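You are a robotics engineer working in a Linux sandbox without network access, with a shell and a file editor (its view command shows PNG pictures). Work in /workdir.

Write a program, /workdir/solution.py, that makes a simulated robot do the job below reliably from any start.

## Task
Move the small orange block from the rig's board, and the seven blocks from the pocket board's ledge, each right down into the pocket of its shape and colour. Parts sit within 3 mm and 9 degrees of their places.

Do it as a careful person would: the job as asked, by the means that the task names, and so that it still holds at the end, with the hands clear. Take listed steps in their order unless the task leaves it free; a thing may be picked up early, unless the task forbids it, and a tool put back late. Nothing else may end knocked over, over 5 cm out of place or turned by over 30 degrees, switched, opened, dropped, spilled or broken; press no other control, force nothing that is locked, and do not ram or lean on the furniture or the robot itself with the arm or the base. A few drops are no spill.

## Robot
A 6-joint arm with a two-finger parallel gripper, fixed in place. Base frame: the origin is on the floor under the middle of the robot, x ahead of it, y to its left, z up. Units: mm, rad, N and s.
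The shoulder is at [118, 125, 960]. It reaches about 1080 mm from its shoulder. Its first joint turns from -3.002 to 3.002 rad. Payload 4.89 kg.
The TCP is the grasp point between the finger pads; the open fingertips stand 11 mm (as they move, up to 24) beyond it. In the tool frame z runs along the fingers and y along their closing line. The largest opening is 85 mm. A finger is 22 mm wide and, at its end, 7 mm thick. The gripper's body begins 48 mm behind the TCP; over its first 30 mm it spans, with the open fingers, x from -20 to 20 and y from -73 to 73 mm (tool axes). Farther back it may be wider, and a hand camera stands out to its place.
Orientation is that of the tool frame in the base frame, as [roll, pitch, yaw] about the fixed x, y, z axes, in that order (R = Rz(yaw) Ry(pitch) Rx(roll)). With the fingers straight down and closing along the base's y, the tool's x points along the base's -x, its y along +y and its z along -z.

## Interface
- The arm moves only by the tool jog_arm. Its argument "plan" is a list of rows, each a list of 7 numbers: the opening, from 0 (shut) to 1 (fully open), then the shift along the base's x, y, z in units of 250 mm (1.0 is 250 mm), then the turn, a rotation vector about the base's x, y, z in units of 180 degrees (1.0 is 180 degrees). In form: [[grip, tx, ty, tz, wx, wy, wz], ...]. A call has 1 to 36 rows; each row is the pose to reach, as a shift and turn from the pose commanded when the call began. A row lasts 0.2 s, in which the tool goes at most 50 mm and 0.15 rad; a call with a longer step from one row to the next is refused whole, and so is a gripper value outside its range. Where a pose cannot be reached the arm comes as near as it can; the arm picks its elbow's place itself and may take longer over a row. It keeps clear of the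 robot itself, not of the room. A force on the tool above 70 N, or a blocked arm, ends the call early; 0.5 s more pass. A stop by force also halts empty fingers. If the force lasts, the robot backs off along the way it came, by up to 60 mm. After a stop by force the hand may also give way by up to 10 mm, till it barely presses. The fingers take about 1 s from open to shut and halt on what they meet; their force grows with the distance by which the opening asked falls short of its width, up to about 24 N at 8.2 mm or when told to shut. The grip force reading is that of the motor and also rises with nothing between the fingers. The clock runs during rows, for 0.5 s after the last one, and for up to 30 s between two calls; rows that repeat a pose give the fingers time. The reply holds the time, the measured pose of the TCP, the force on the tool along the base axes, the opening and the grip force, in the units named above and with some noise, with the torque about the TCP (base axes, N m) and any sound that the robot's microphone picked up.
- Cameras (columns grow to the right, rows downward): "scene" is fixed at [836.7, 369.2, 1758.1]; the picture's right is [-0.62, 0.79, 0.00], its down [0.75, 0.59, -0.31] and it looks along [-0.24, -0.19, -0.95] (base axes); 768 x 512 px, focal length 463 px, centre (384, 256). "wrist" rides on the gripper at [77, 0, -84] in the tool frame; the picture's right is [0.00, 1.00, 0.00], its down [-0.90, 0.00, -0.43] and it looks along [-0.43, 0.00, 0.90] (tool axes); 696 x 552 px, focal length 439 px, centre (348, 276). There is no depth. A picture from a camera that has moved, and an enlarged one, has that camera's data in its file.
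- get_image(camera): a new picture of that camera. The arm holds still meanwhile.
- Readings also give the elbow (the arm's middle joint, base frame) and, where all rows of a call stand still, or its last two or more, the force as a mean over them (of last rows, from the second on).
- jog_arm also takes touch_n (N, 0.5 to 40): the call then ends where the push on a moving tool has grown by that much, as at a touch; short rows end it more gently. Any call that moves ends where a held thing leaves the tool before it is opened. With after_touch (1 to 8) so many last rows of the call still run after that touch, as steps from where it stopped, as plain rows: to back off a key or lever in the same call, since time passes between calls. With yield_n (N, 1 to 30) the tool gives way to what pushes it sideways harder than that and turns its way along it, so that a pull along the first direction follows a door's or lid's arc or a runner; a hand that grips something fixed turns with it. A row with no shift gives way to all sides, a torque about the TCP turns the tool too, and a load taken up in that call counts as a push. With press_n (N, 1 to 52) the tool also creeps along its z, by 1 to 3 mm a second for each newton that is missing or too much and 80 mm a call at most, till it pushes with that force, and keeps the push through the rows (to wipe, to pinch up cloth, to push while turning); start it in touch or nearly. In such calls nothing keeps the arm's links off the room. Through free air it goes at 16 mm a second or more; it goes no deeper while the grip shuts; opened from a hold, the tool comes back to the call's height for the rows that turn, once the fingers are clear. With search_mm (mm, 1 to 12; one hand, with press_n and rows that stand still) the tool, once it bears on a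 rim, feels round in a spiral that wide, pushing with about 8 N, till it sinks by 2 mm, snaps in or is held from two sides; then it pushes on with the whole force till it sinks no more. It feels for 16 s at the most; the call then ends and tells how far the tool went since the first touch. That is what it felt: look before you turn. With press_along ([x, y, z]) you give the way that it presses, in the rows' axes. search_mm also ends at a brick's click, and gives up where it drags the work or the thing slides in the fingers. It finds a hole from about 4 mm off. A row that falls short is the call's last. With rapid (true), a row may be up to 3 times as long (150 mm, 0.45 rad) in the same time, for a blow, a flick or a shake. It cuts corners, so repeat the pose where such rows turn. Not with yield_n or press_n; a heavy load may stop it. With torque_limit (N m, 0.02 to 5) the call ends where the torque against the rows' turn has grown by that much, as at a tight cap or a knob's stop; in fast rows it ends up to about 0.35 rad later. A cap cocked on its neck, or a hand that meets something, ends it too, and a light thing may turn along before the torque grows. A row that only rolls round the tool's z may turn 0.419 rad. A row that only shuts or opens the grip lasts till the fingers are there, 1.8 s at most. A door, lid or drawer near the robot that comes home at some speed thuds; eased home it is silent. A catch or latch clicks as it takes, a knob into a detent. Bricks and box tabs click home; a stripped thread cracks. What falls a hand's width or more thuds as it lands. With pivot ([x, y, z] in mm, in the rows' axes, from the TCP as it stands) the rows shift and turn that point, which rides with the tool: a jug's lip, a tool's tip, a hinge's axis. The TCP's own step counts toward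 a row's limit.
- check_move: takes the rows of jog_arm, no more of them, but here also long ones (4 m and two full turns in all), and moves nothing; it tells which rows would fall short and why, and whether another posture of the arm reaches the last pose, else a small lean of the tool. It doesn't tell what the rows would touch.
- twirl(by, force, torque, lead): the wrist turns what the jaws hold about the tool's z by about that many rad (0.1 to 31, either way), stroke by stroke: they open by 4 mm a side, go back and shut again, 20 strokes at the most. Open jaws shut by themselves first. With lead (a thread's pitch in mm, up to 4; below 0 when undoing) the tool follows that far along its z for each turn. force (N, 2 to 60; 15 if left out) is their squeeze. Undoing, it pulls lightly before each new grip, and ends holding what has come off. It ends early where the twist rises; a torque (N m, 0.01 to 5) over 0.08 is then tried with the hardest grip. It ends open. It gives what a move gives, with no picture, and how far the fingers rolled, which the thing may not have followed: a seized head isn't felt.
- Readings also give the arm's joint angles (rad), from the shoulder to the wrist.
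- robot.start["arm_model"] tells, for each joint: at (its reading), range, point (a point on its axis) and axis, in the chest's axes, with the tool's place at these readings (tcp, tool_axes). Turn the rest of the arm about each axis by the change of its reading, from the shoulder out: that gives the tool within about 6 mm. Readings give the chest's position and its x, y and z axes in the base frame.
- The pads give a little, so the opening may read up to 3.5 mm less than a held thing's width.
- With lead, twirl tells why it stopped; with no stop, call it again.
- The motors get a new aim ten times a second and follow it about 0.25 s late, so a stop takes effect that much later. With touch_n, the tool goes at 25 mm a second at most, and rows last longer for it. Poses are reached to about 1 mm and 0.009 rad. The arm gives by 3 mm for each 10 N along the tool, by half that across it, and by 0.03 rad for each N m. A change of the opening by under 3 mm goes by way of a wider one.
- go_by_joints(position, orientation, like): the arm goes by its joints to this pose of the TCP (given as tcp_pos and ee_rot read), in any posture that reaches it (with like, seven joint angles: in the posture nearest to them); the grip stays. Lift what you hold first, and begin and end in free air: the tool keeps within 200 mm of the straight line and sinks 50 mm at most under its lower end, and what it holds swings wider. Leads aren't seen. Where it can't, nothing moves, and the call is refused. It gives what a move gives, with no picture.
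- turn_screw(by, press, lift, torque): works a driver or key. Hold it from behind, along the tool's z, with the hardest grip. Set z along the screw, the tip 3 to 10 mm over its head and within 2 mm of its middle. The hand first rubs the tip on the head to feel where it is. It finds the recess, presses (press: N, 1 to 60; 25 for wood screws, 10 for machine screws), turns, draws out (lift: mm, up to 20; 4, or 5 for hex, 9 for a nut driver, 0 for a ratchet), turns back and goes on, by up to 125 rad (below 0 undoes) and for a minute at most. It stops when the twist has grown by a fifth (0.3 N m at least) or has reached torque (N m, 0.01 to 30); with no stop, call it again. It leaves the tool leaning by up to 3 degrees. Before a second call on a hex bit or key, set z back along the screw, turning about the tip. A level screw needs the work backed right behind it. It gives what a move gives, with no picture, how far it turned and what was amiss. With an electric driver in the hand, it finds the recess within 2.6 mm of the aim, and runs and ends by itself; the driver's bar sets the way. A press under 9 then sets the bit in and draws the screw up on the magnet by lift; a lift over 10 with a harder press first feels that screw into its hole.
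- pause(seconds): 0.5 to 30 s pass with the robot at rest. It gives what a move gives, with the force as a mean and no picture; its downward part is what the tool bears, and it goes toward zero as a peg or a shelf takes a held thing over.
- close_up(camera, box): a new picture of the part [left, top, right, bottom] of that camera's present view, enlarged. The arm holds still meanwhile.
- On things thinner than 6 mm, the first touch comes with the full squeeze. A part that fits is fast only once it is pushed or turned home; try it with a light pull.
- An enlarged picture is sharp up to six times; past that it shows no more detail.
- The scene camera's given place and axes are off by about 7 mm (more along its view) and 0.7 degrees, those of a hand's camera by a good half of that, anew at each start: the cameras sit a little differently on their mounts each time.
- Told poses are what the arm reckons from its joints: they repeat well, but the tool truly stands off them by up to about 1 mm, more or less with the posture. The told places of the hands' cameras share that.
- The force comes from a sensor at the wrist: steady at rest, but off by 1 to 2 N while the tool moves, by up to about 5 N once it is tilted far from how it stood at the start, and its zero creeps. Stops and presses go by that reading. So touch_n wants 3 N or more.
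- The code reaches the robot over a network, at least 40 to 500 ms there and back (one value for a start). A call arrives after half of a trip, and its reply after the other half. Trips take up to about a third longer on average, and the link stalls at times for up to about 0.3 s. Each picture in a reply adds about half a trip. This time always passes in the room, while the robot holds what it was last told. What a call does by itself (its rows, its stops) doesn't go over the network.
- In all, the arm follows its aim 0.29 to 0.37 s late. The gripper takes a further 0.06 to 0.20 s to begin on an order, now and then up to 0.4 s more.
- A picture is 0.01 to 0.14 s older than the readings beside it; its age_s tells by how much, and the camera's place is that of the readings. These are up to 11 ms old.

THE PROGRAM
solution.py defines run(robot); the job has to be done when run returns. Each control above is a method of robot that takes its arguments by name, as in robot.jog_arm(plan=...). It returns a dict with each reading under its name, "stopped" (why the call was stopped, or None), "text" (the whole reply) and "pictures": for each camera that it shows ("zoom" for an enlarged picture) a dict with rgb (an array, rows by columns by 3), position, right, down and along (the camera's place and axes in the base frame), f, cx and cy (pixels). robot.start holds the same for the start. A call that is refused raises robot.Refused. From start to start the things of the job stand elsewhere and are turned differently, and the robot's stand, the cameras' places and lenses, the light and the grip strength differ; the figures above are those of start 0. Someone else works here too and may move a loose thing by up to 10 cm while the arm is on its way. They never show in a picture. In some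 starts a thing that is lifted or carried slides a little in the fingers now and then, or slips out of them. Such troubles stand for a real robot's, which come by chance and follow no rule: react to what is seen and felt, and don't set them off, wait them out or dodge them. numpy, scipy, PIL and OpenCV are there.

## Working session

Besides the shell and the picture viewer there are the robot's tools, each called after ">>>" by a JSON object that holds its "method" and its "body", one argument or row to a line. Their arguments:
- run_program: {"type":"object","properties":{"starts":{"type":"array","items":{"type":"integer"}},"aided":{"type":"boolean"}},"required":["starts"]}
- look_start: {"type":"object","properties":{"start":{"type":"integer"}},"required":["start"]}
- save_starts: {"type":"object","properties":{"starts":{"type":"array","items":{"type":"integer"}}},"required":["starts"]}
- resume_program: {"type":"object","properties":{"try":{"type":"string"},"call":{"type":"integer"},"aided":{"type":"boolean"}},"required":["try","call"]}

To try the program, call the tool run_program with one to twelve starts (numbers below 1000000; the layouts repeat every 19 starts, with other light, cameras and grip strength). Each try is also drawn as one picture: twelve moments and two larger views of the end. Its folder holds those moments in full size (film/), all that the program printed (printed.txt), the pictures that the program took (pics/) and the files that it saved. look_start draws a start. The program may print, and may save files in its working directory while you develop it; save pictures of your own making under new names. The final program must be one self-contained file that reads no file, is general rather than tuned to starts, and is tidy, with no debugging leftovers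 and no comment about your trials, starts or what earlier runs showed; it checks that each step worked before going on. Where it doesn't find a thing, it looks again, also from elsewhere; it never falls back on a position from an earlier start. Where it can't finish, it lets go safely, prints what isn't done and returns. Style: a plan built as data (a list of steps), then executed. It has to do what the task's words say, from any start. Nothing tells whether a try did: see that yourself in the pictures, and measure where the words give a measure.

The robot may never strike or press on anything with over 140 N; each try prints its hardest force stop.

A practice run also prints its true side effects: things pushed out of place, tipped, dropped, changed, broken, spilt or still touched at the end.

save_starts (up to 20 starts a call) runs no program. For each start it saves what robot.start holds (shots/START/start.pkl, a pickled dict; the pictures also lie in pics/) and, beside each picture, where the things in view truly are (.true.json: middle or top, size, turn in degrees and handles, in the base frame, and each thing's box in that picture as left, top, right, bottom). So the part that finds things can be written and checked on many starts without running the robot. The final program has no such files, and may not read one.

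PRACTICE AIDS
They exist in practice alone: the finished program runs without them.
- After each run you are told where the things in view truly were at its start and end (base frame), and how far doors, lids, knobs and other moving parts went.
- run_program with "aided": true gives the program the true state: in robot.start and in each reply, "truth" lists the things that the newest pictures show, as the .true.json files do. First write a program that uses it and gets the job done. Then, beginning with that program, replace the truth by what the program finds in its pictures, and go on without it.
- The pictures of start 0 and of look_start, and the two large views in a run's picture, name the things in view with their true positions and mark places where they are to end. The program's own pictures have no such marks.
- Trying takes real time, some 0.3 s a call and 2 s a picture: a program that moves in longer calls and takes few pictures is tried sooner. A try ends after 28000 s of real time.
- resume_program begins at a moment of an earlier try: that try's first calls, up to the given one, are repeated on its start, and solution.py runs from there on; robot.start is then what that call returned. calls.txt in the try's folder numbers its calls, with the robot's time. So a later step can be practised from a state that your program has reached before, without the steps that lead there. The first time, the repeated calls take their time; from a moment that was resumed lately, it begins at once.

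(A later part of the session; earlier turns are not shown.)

View /workdir/dev/ends_026.png

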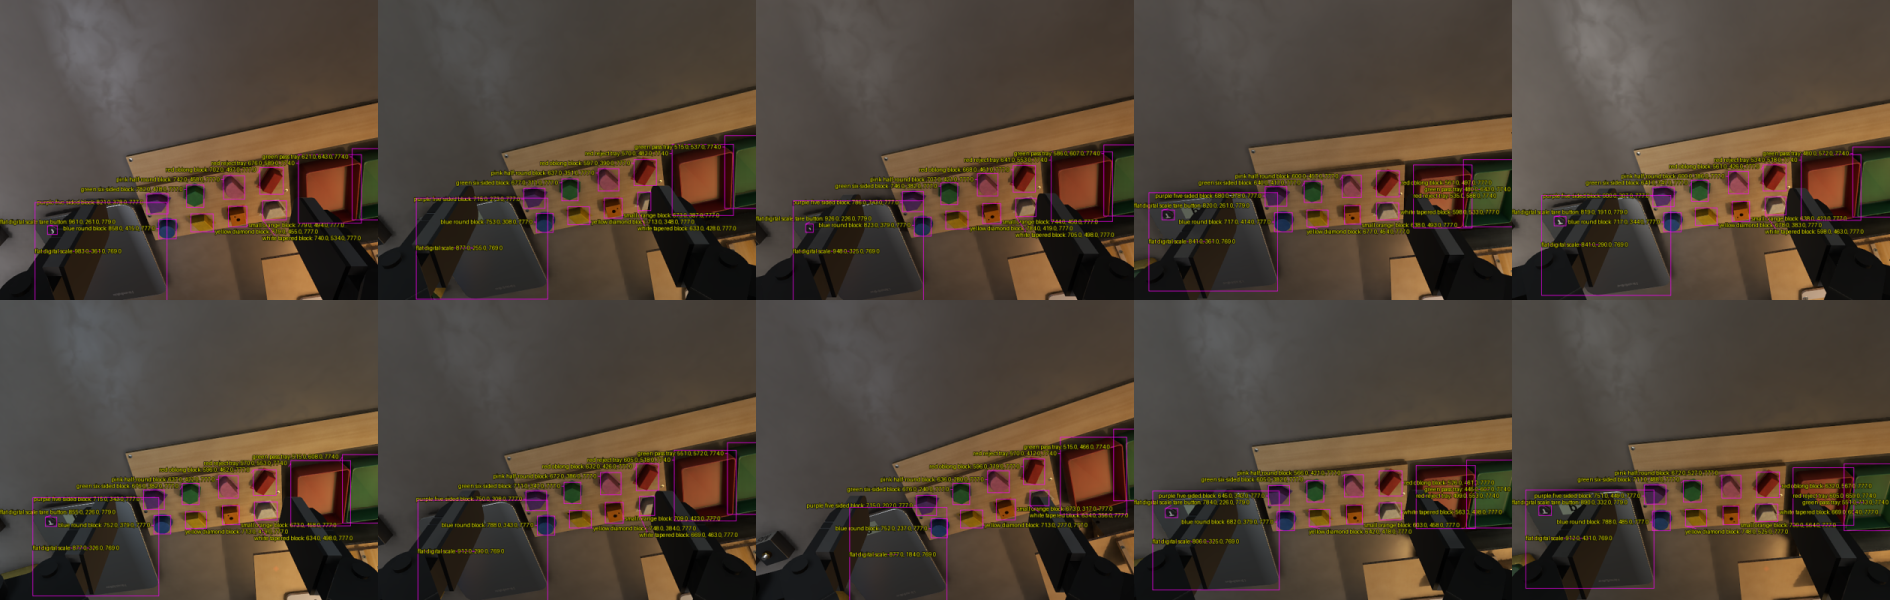

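>>> {"method": "run_program", "body": {
  "starts": [947891,916903,466548,399595,29153,341459,610596,248591,910666]
}}

```text
start 947891: the program ran to its end; ended at 401 s after 242 calls; force stops 0; side effects: none; picture: runs/027_start947891/film.png
truly, at the start (base frame, mm): small orange block middle [826.0, 497.0, 833.0], turned -122.0 degrees; green six-sided block middle [390.0, 392.0, 773.0], turned 143.0 degrees; blue round block middle [469.0, 423.0, 773.0], turned 96.0 degrees; red oblong block middle [542.0, 365.0, 773.0], turned -147.0 degrees; yellow diamond block middle [530.0, 264.0, 773.0], turned -145.0 degrees; purple five-sided block middle [655.0, 200.0, 773.0], turned 158.0 degrees; white tapered block middle [744.0, 238.0, 779.0], turned 41.0 degrees; pink half-round block middle [562.0, 191.0, 773.0], turned 173.0 degrees; undersize washer middle [383.0, 634.0, 765.0], turned -45.0 degrees; green pass tray middle [586.0, 537.0, 774.0], turned -45.0 degrees; black hex nut middle [356.0, 663.0, 767.0], turned -25.0 degrees; red reject tray middle [641.0, 482.0, 774.0], turned -45.0 degrees; large washer middle [410.0, 665.0, 765.0], turned -45.0 degrees; blue goods tray middle [368.0, 679.0, 771.0], turned -45.0 degrees
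truly, at the end (base frame, mm): small orange block middle [743.0, 387.0, 777.0], turned -135.0 degrees; green six-sided block middle [747.0, 311.0, 777.0], turned 151.0 degrees; blue round block middle [823.0, 309.0, 777.0], turned 82.0 degrees; red oblong block middle [667.0, 390.0, 777.0], turned -170.0 degrees; yellow diamond block middle [783.0, 348.0, 777.0], turned -75.0 degrees; purple five-sided block middle [786.0, 272.0, 777.0], turned 45.0 degrees; white tapered block middle [704.0, 427.0, 777.0], turned 135.0 degrees; pink half-round block middle [707.0, 351.0, 777.0], turned -104.0 degrees; red reject tray middle [641.0, 482.0, 774.0], turned -45.0 degrees; flat digital scale tare button middle [926.0, 155.0, 779.0], slid to -0.0 (shut 0.0, open 2.0); green pass tray middle [586.0, 537.0, 774.0], turned -45.0 degrees; flat digital scale middle [948.0, 255.0, 769.0], turned -45.0 degrees
truly, parts that move: flat digital scale tare button slides from 0 (shut) to 2 (open) mm: -0 at the start, -0 to -0 on the way, -0 at the end
Done: find the pocket board.
Done: measure the pocket board.
Done: look over the table.
Done: find the rig.
Done: find the white block.
Done: seat the orange block.
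Done: seat the green block.
Done: seat the blue block.
Done: seat the red block.
Done: seat the yellow block.
Done: seat the purple block.
Done: seat the white block.
Done: seat the pink block.
Done: check the pockets.
Done: take the hand away.
All the blocks are in their pockets.

start 916903: the program ran to its end; ended at 399 s after 247 calls; force stops 0; side effects: none; picture: runs/027_start916903/film.png
truly, at the start (base frame, mm): small orange block middle [674.0, 526.0, 833.0], turned 15.0 degrees; green six-sided block middle [355.0, 420.0, 773.0], turned 115.0 degrees; blue round block middle [391.0, 374.0, 773.0], turned 54.0 degrees; red oblong block middle [426.0, 409.0, 773.0], turned 178.0 degrees; yellow diamond block middle [430.0, 316.0, 773.0], turned 65.0 degrees; purple five-sided block middle [570.0, 339.0, 779.0], turned -70.0 degrees; white tapered block middle [539.0, 231.0, 773.0], turned 135.0 degrees; pink half-round block middle [495.0, 186.0, 773.0], turned -158.0 degrees
truly, at the end (base frame, mm): small orange block middle [638.0, 423.0, 777.0], turned 45.0 degrees; green six-sided block middle [640.0, 347.0, 777.0], turned 91.0 degrees; blue round block middle [717.0, 344.0, 777.0], turned 37.0 degrees; red oblong block middle [561.0, 426.0, 777.0], turned -171.0 degrees; yellow diamond block middle [677.0, 384.0, 777.0], turned 105.0 degrees; purple five-sided block middle [680.0, 308.0, 777.0], turned 46.0 degrees; white tapered block middle [598.0, 464.0, 777.0], turned 135.0 degrees; pink half-round block middle [601.0, 386.0, 777.0], turned -104.0 degrees; red reject tray middle [534.0, 518.0, 774.0], turned -45.0 degrees; flat digital scale tare button middle [819.0, 191.0, 779.0], slid to -0.0 (shut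 0.0, open 2.0); green pass tray middle [480.0, 572.0, 774.0], turned -45.0 degrees; flat digital scale middle [841.0, 290.0, 769.0], turned -45.0 degrees
truly, parts that move: flat digital scale tare button slides from 0 (shut) to 2 (open) mm: -0 at the start, -0 to -0 on the way, -0 at the end
Done: find the pocket board.
Done: measure the pocket board.
Done: look over the table.
Done: find the rig.
Done: find the white block.
Done: seat the orange block.
Done: seat the green block.
Done: seat the blue block.
Done: seat the red block.
Done: seat the yellow block.
Done: seat the purple block.
Done: seat the white block.
Done: seat the pink block.
Done: check the pockets.
Done: take the hand away.
All the blocks are in their pockets.

start 466548: the program ran to its end; ended at 362 s after 242 calls; force stops 0; side effects: none; picture: runs/027_start466548/film.png
truly, at the start (base frame, mm): small orange block middle [729.0, 650.0, 833.0], turned -177.0 degrees; green six-sided block middle [346.0, 570.0, 773.0], turned -22.0 degrees; blue round block middle [391.0, 484.0, 773.0], turned 39.0 degrees; red oblong block middle [530.0, 398.0, 773.0], turned -11.0 degrees; yellow diamond block middle [592.0, 472.0, 779.0], turned 12.0 degrees; purple five-sided block middle [473.0, 384.0, 773.0], turned -128.0 degrees; white tapered block middle [614.0, 417.0, 779.0], turned 95.0 degrees; pink half-round block middle [522.0, 271.0, 773.0], turned -55.0 degrees; undersize washer middle [312.0, 776.0, 765.0], turned -45.0 degrees; green pass tray middle [515.0, 678.0, 774.0], turned -45.0 degrees; red reject tray middle [570.0, 624.0, 774.0], turned -45.0 degrees; black hex nut middle [285.0, 804.0, 767.0], turned -25.0 degrees; large washer middle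 [339.0, 806.0, 765.0], turned -45.0 degrees; blue goods tray middle [297.0, 820.0, 771.0], turned -45.0 degrees; hex nut middle [541.0, 812.0, 823.0], turned -34.0 degrees
truly, at the end (base frame, mm): small orange block middle [674.0, 529.0, 777.0], turned 135.0 degrees; green six-sided block middle [676.0, 452.0, 777.0], turned -30.0 degrees; blue round block middle [753.0, 450.0, 777.0], turned 15.0 degrees; red oblong block middle [597.0, 531.0, 777.0], turned 9.0 degrees; yellow diamond block middle [712.0, 490.0, 777.0], turned -75.0 degrees; purple five-sided block middle [715.0, 414.0, 777.0], turned 44.0 degrees; white tapered block middle [634.0, 568.0, 777.0], turned 135.0 degrees; pink half-round block middle [637.0, 492.0, 777.0], turned -106.0 degrees; red reject tray middle [570.0, 624.0, 774.0], turned -45.0 degrees; flat digital scale tare button middle [855.0, 296.0, 779.0], slid to -0.0 (shut 0.0, open 2.0); green pass tray middle [515.0, 678.0, 774.0], turned -45.0 degrees; flat digital scale middle [877.0, 396.0, 769.0], turned -45.0 degrees
truly, parts that move: flat digital scale tare button slides from 0 (shut) to 2 (open) mm: -0 at the start, -0 to -0 on the way, -0 at the end
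Done: find the pocket board.
Done: measure the pocket board.
Done: look over the table.
Done: find the rig.
Done: find the white block.
Done: seat the orange block.
Done: seat the green block.
Done: seat the blue block.
Done: seat the red block.
Done: seat the yellow block.
Done: seat the purple block.
Done: seat the white block.
Done: seat the pink block.
Done: check the pockets.
Done: take the hand away.
All the blocks are in their pockets.

start 399595: the program ran to its end; ended at 382 s after 244 calls; force stops 0; side effects: none; picture: runs/027_start399595/film.png
truly, at the start (base frame, mm): small orange block middle [701.0, 512.0, 833.0], turned -20.0 degrees; green six-sided block middle [399.0, 355.0, 773.0], turned 112.0 degrees; blue round block middle [424.0, 287.0, 773.0], turned -118.0 degrees; red oblong block middle [482.0, 412.0, 779.0], turned 117.0 degrees; yellow diamond block middle [592.0, 289.0, 779.0], turned 58.0 degrees; purple five-sided block middle [645.0, 278.0, 779.0], turned 135.0 degrees; white tapered block middle [587.0, 203.0, 773.0], turned -128.0 degrees; pink half-round block middle [503.0, 190.0, 773.0], turned -18.0 degrees; undersize washer middle [312.0, 634.0, 765.0], turned -45.0 degrees; black hex nut middle [285.0, 663.0, 767.0], turned -25.0 degrees; large washer middle [339.0, 665.0, 765.0], turned -45.0 degrees; green pass tray middle [515.0, 537.0, 774.0], turned -45.0 degrees; blue goods tray middle [297.0, 679.0, 771.0], turned -45.0 degrees; thin hex bolt middle [253.0, 689.0, 768.0], turned 33.0 degrees; red reject tray middle [570.0, 482.0, 774.0], turned -45.0 degrees; long hex bolt middle [282.0, 721.0, 769.0], turned 55.0 degrees
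truly, at the end (base frame, mm): small orange block middle [674.0, 387.0, 777.0], turned -45.0 degrees; green six-sided block middle [676.0, 311.0, 777.0], turned 90.0 degrees; blue round block middle [752.0, 309.0, 777.0], turned -125.0 degrees; red oblong block middle [597.0, 391.0, 777.0], turned -170.0 degrees; yellow diamond block middle [713.0, 348.0, 777.0], turned 106.0 degrees; purple five-sided block middle [715.0, 273.0, 777.0], turned 45.0 degrees; white tapered block middle [634.0, 427.0, 777.0], turned 136.0 degrees; pink half-round block middle [636.0, 351.0, 777.0], turned -106.0 degrees; red reject tray middle [570.0, 482.0, 774.0], turned -45.0 degrees; flat digital scale tare button middle [855.0, 155.0, 779.0], slid to -0.0 (shut 0.0, open 2.0); green pass tray middle [515.0, 537.0, 774.0], turned -45.0 degrees; flat digital scale middle [877.0, 255.0, 769.0], turned -45.0 degrees
truly, parts that move: flat digital scale tare button slides from 0 (shut) to 2 (open) mm: -0 at the start, -0 to -0 on the way, -0 at the end
Done: find the pocket board.
Done: measure the pocket board.
Done: look over the table.
Done: find the rig.
Done: find the white block.
Done: seat the orange block.
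Done: seat the green block.
Done: seat the blue block.
Done: seat the red block.
Done: seat the yellow block.
Done: seat the purple block.
Done: seat the white block.
Done: seat the pink block.
Done: check the pockets.
Done: take the hand away.
All the blocks are in their pockets.

start 29153: the program ran to its end; ended at 422 s after 251 calls; force stops 0; side effects: none; picture: runs/027_start29153/film.png
truly, at the start (base frame, mm): small orange block middle [684.0, 539.0, 833.0], turned -16.0 degrees; green six-sided block middle [356.0, 363.0, 773.0], turned 16.0 degrees; blue round block middle [469.0, 417.0, 779.0], turned -114.0 degrees; red oblong block middle [462.0, 315.0, 773.0], turned -64.0 degrees; yellow diamond block middle [549.0, 271.0, 773.0], turned -172.0 degrees; purple five-sided block middle [582.0, 345.0, 779.0], turned -57.0 degrees; white tapered block middle [517.0, 207.0, 773.0], turned 23.0 degrees; pink half-round block middle [607.0, 143.0, 773.0], turned 39.0 degrees; green pass tray middle [515.0, 537.0, 774.0], turned -45.0 degrees; red reject tray middle [570.0, 482.0, 774.0], turned -45.0 degrees; undersize washer middle [312.0, 634.0, 765.0], turned -45.0 degrees
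truly, at the end (base frame, mm): small orange block middle [673.0, 387.0, 777.0], turned -45.0 degrees; green six-sided block middle [676.0, 311.0, 777.0], turned -30.0 degrees; blue round block middle [753.0, 308.0, 777.0], turned -127.0 degrees; red oblong block middle [597.0, 390.0, 777.0], turned 9.0 degrees; yellow diamond block middle [713.0, 348.0, 777.0], turned 106.0 degrees; purple five-sided block middle [715.0, 273.0, 777.0], turned 46.0 degrees; white tapered block middle [633.0, 427.0, 777.0], turned 133.0 degrees; pink half-round block middle [636.0, 351.0, 777.0], turned -106.0 degrees; red reject tray middle [570.0, 482.0, 774.0], turned -45.0 degrees; flat digital scale tare button middle [855.0, 155.0, 779.0], slid to -0.0 (shut 0.0, open 2.0); green pass tray middle [515.0, 537.0, 774.0], turned -45.0 degrees; flat digital scale middle [877.0, 255.0, 769.0], turned -45.0 degrees
truly, parts that move: flat digital scale tare button slides from 0 (shut) to 2 (open) mm: -0 at the start, -0 to -0 on the way, -0 at the end
Done: find the pocket board.
Done: measure the pocket board.
Done: look over the table.
Done: find the rig.
Done: find the white block.
Done: seat the orange block.
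Done: seat the green block.
Done: seat the blue block.
Done: seat the red block.
Done: seat the yellow block.
Done: seat the purple block.
Done: seat the white block.
Done: seat the pink block.
Done: check the pockets.
Done: take the hand away.
All the blocks are in their pockets.

start 341459: the program ran to its end; ended at 382 s after 240 calls; force stops 0; side effects: none; picture: runs/027_start341459/film.png
truly, at the start (base frame, mm): small orange block middle [532.0, 559.0, 833.0], turned -99.0 degrees; green six-sided block middle [263.0, 418.0, 773.0], turned 66.0 degrees; blue round block middle [383.0, 482.0, 779.0], turned -152.0 degrees; red oblong block middle [336.0, 380.0, 773.0], turned -98.0 degrees; yellow diamond block middle [363.0, 344.0, 773.0], turned -134.0 degrees; purple five-sided block middle [390.0, 302.0, 773.0], turned -167.0 degrees; white tapered block middle [325.0, 304.0, 773.0], turned 131.0 degrees; pink half-round block middle [524.0, 192.0, 773.0], turned 19.0 degrees; red reject tray middle [464.0, 518.0, 774.0], turned -45.0 degrees; green pass tray middle [409.0, 572.0, 774.0], turned -45.0 degrees; undersize washer middle [206.0, 670.0, 765.0], turned -45.0 degrees; hex nut middle [432.0, 708.0, 823.0], turned -33.0 degrees; small washer middle [456.0, 703.0, 821.0], turned -45.0 degrees; short hex bolt middle [482.0, 704.0, 826.0], turned 148.0 degrees; large washer middle [233.0, 700.0, 765.0], turned -45.0 degrees; long hex bolt middle [434.0, 725.0, 825.0], turned 51.0 degrees
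truly, at the end (base frame, mm): small orange block middle [566.0, 423.0, 777.0], turned -135.0 degrees; green six-sided block middle [570.0, 346.0, 777.0], turned 30.0 degrees; blue round block middle [646.0, 344.0, 777.0], turned 179.0 degrees; red oblong block middle [491.0, 426.0, 777.0], turned -169.0 degrees; yellow diamond block middle [607.0, 383.0, 777.0], turned -74.0 degrees; purple five-sided block middle [609.0, 307.0, 777.0], turned 45.0 degrees; white tapered block middle [528.0, 463.0, 777.0], turned 135.0 degrees; pink half-round block middle [531.0, 386.0, 777.0], turned -105.0 degrees; red reject tray middle [464.0, 518.0, 774.0], turned -45.0 degrees; flat digital scale tare button middle [749.0, 190.0, 779.0], slid to -0.0 (shut 0.0, open 2.0); green pass tray middle [409.0, 572.0, 774.0], turned -45.0 degrees; flat digital scale middle [771.0, 290.0, 769.0], turned -45.0 degrees
truly, parts that move: flat digital scale tare button slides from 0 (shut) to 2 (open) mm: -0 at the start, -0 to -0 on the way, -0 at the end
Done: find the pocket board.
Done: measure the pocket board.
Done: look over the table.
Done: find the rig.
Done: find the white block.
Done: seat the orange block.
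Done: seat the green block.
Done: seat the blue block.
Done: seat the red block.
Done: seat the yellow block.
Done: seat the purple block.
Done: seat the white block.
Done: seat the pink block.
Done: check the pockets.
Done: take the hand away.
All the blocks are in their pockets.

start 610596: the program ran to its end; ended at 421 s after 246 calls; force stops 0; side effects: none; picture: runs/027_start610596/film.png
truly, at the start (base frame, mm): small orange block middle [778.0, 495.0, 833.0], turned -65.0 degrees; green six-sided block middle [468.0, 539.0, 773.0], turned 34.0 degrees; blue round block middle [490.0, 289.0, 773.0], turned -151.0 degrees; red oblong block middle [580.0, 405.0, 779.0], turned -168.0 degrees; yellow diamond block middle [507.0, 363.0, 773.0], turned -178.0 degrees; purple five-sided block middle [653.0, 241.0, 773.0], turned 109.0 degrees; white tapered block middle [695.0, 261.0, 779.0], turned 143.0 degrees; pink half-round block middle [637.0, 171.0, 773.0], turned 56.0 degrees
truly, at the end (base frame, mm): small orange block middle [744.0, 388.0, 777.0], turned -45.0 degrees; green six-sided block middle [747.0, 312.0, 777.0], turned 30.0 degrees; blue round block middle [823.0, 309.0, 777.0], turned -150.0 degrees; red oblong block middle [668.0, 391.0, 777.0], turned -170.0 degrees; yellow diamond block middle [784.0, 348.0, 777.0], turned 105.0 degrees; purple five-sided block middle [785.0, 273.0, 777.0], turned 45.0 degrees; white tapered block middle [704.0, 428.0, 777.0], turned 135.0 degrees; pink half-round block middle [707.0, 351.0, 777.0], turned -105.0 degrees; red reject tray middle [640.0, 483.0, 774.0], turned -45.0 degrees; green pass tray middle [586.0, 537.0, 774.0], turned -45.0 degrees; flat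 digital scale middle [947.0, 255.0, 769.0], turned -45.0 degrees
truly, parts that move: flat digital scale tare button slides from 0 (shut) to 2 (open) mm: -0 at the start, -0 to -0 on the way, -0 at the end
Done: find the pocket board.
Done: measure the pocket board.
Done: look over the table.
Done: find the rig.
Done: find the white block.
Done: seat the orange block.
Done: seat the green block.
Done: seat the blue block.
Done: seat the red block.
Done: seat the yellow block.
Done: seat the purple block.
Done: seat the white block.
Done: seat the pink block.
Done: check the pockets.
Done: take the hand away.
All the blocks are in their pockets.

start 248591: the program ran to its end; ended at 353 s after 237 calls; force stops 0; side effects: none; picture: runs/027_start248591/film.png
truly, at the start (base frame, mm): small orange block middle [734.0, 490.0, 833.0], turned 46.0 degrees; green six-sided block middle [364.0, 466.0, 773.0], turned 88.0 degrees; blue round block middle [571.0, 357.0, 779.0], turned -69.0 degrees; red oblong block middle [412.0, 300.0, 773.0], turned -90.0 degrees; yellow diamond block middle [485.0, 338.0, 773.0], turned -53.0 degrees; purple five-sided block middle [536.0, 255.0, 773.0], turned -46.0 degrees; white tapered block middle [613.0, 168.0, 773.0], turned -169.0 degrees; pink half-round block middle [685.0, 121.0, 773.0], turned 36.0 degrees
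truly, at the end (base frame, mm): small orange block middle [673.0, 388.0, 777.0], turned 45.0 degrees; green six-sided block middle [676.0, 311.0, 777.0], turned 90.0 degrees; blue round block middle [752.0, 308.0, 777.0], turned -82.0 degrees; red oblong block middle [597.0, 390.0, 777.0], turned -171.0 degrees; yellow diamond block middle [713.0, 348.0, 777.0], turned -75.0 degrees; purple five-sided block middle [715.0, 272.0, 777.0], turned 45.0 degrees; white tapered block middle [634.0, 428.0, 777.0], turned 135.0 degrees; pink half-round block middle [636.0, 350.0, 777.0], turned -106.0 degrees; red reject tray middle [570.0, 482.0, 774.0], turned -45.0 degrees; flat digital scale tare button middle [855.0, 155.0, 779.0], slid to -0.0 (shut 0.0, open 2.0); green pass tray middle [515.0, 537.0, 774.0], turned -45.0 degrees; flat digital scale middle [877.0, 255.0, 769.0], turned -45.0 degrees
truly, parts that move: flat digital scale tare button slides from 0 (shut) to 2 (open) mm: -0 at the start, -0 to -0 on the way, -0 at the end
Done: find the pocket board.
Done: measure the pocket board.
Done: look over the table.
Done: find the rig.
Done: find the white block.
Done: seat the orange block.
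Done: seat the green block.
Done: seat the blue block.
Done: seat the red block.
Done: seat the yellow block.
Done: seat the purple block.
Done: seat the white block.
Done: seat the pink block.
Done: check the pockets.
Done: take the hand away.
All the blocks are in their pockets.

start 910666: the program ran to its end; ended at 399 s after 245 calls; force stops 0; side effects: none; picture: runs/027_start910666/film.png
truly, at the start (base frame, mm): small orange block middle [607.0, 692.0, 833.0], turned -65.0 degrees; green six-sided block middle [317.0, 448.0, 773.0], turned 72.0 degrees; blue round block middle [405.0, 568.0, 779.0], turned -54.0 degrees; red oblong block middle [344.0, 500.0, 773.0], turned -54.0 degrees; yellow diamond block middle [416.0, 460.0, 773.0], turned -28.0 degrees; purple five-sided block middle [471.0, 396.0, 773.0], turned -45.0 degrees; white tapered block middle [508.0, 329.0, 773.0], turned -155.0 degrees; pink half-round block middle [704.0, 279.0, 773.0], turned -117.0 degrees; red reject tray middle [499.0, 624.0, 774.0], turned -45.0 degrees; green pass tray middle [445.0, 678.0, 774.0], turned -45.0 degrees
truly, at the end (base frame, mm): small orange block middle [602.0, 529.0, 777.0], turned -45.0 degrees; green six-sided block middle [606.0, 453.0, 777.0], turned 30.0 degrees; blue round block middle [682.0, 450.0, 777.0], turned -69.0 degrees; red oblong block middle [527.0, 532.0, 777.0], turned 11.0 degrees; yellow diamond block middle [642.0, 490.0, 777.0], turned -75.0 degrees; purple five-sided block middle [644.0, 414.0, 777.0], turned 44.0 degrees; white tapered block middle [563.0, 569.0, 777.0], turned 135.0 degrees; pink half-round block middle [565.0, 493.0, 777.0], turned -104.0 degrees; red reject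 tray middle [499.0, 624.0, 774.0], turned -45.0 degrees; flat digital scale tare button middle [784.0, 296.0, 779.0], slid to -0.0 (shut 0.0, open 2.0); green pass tray middle [445.0, 678.0, 774.0], turned -45.0 degrees; flat digital scale middle [806.0, 396.0, 769.0], turned -45.0 degrees
truly, parts that move: flat digital scale tare button slides from 0 (shut) to 2 (open) mm: -0 at the start, -0 to -0 on the way, -0 at the end
Done: find the pocket board.
Done: measure the pocket board.
Done: look over the table.
Done: find the rig.
Done: find the white block.
Done: seat the orange block.
Done: seat the green block.
Done: seat the blue block.
Done: seat the red block.
Done: seat the yellow block.
Done: seat the purple block.
Done: seat the white block.
Done: seat the pink block.
Done: check the pockets.
Done: take the hand away.
All the blocks are in their pockets.
```

```bash
cd /workdir && cmp solution.py dev/final_v5.py && echo identical && python3 -m py_compile solution.py && echo compiles && wc -l solution.py && grep -nE "open\(|truth|pickle|imwrite|np\.load|np\.save" solution.py; ls runs | tail -3
```

```text
identical
compiles
1611 solution.py
027_start910666
027_start916903
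027_start947891
```

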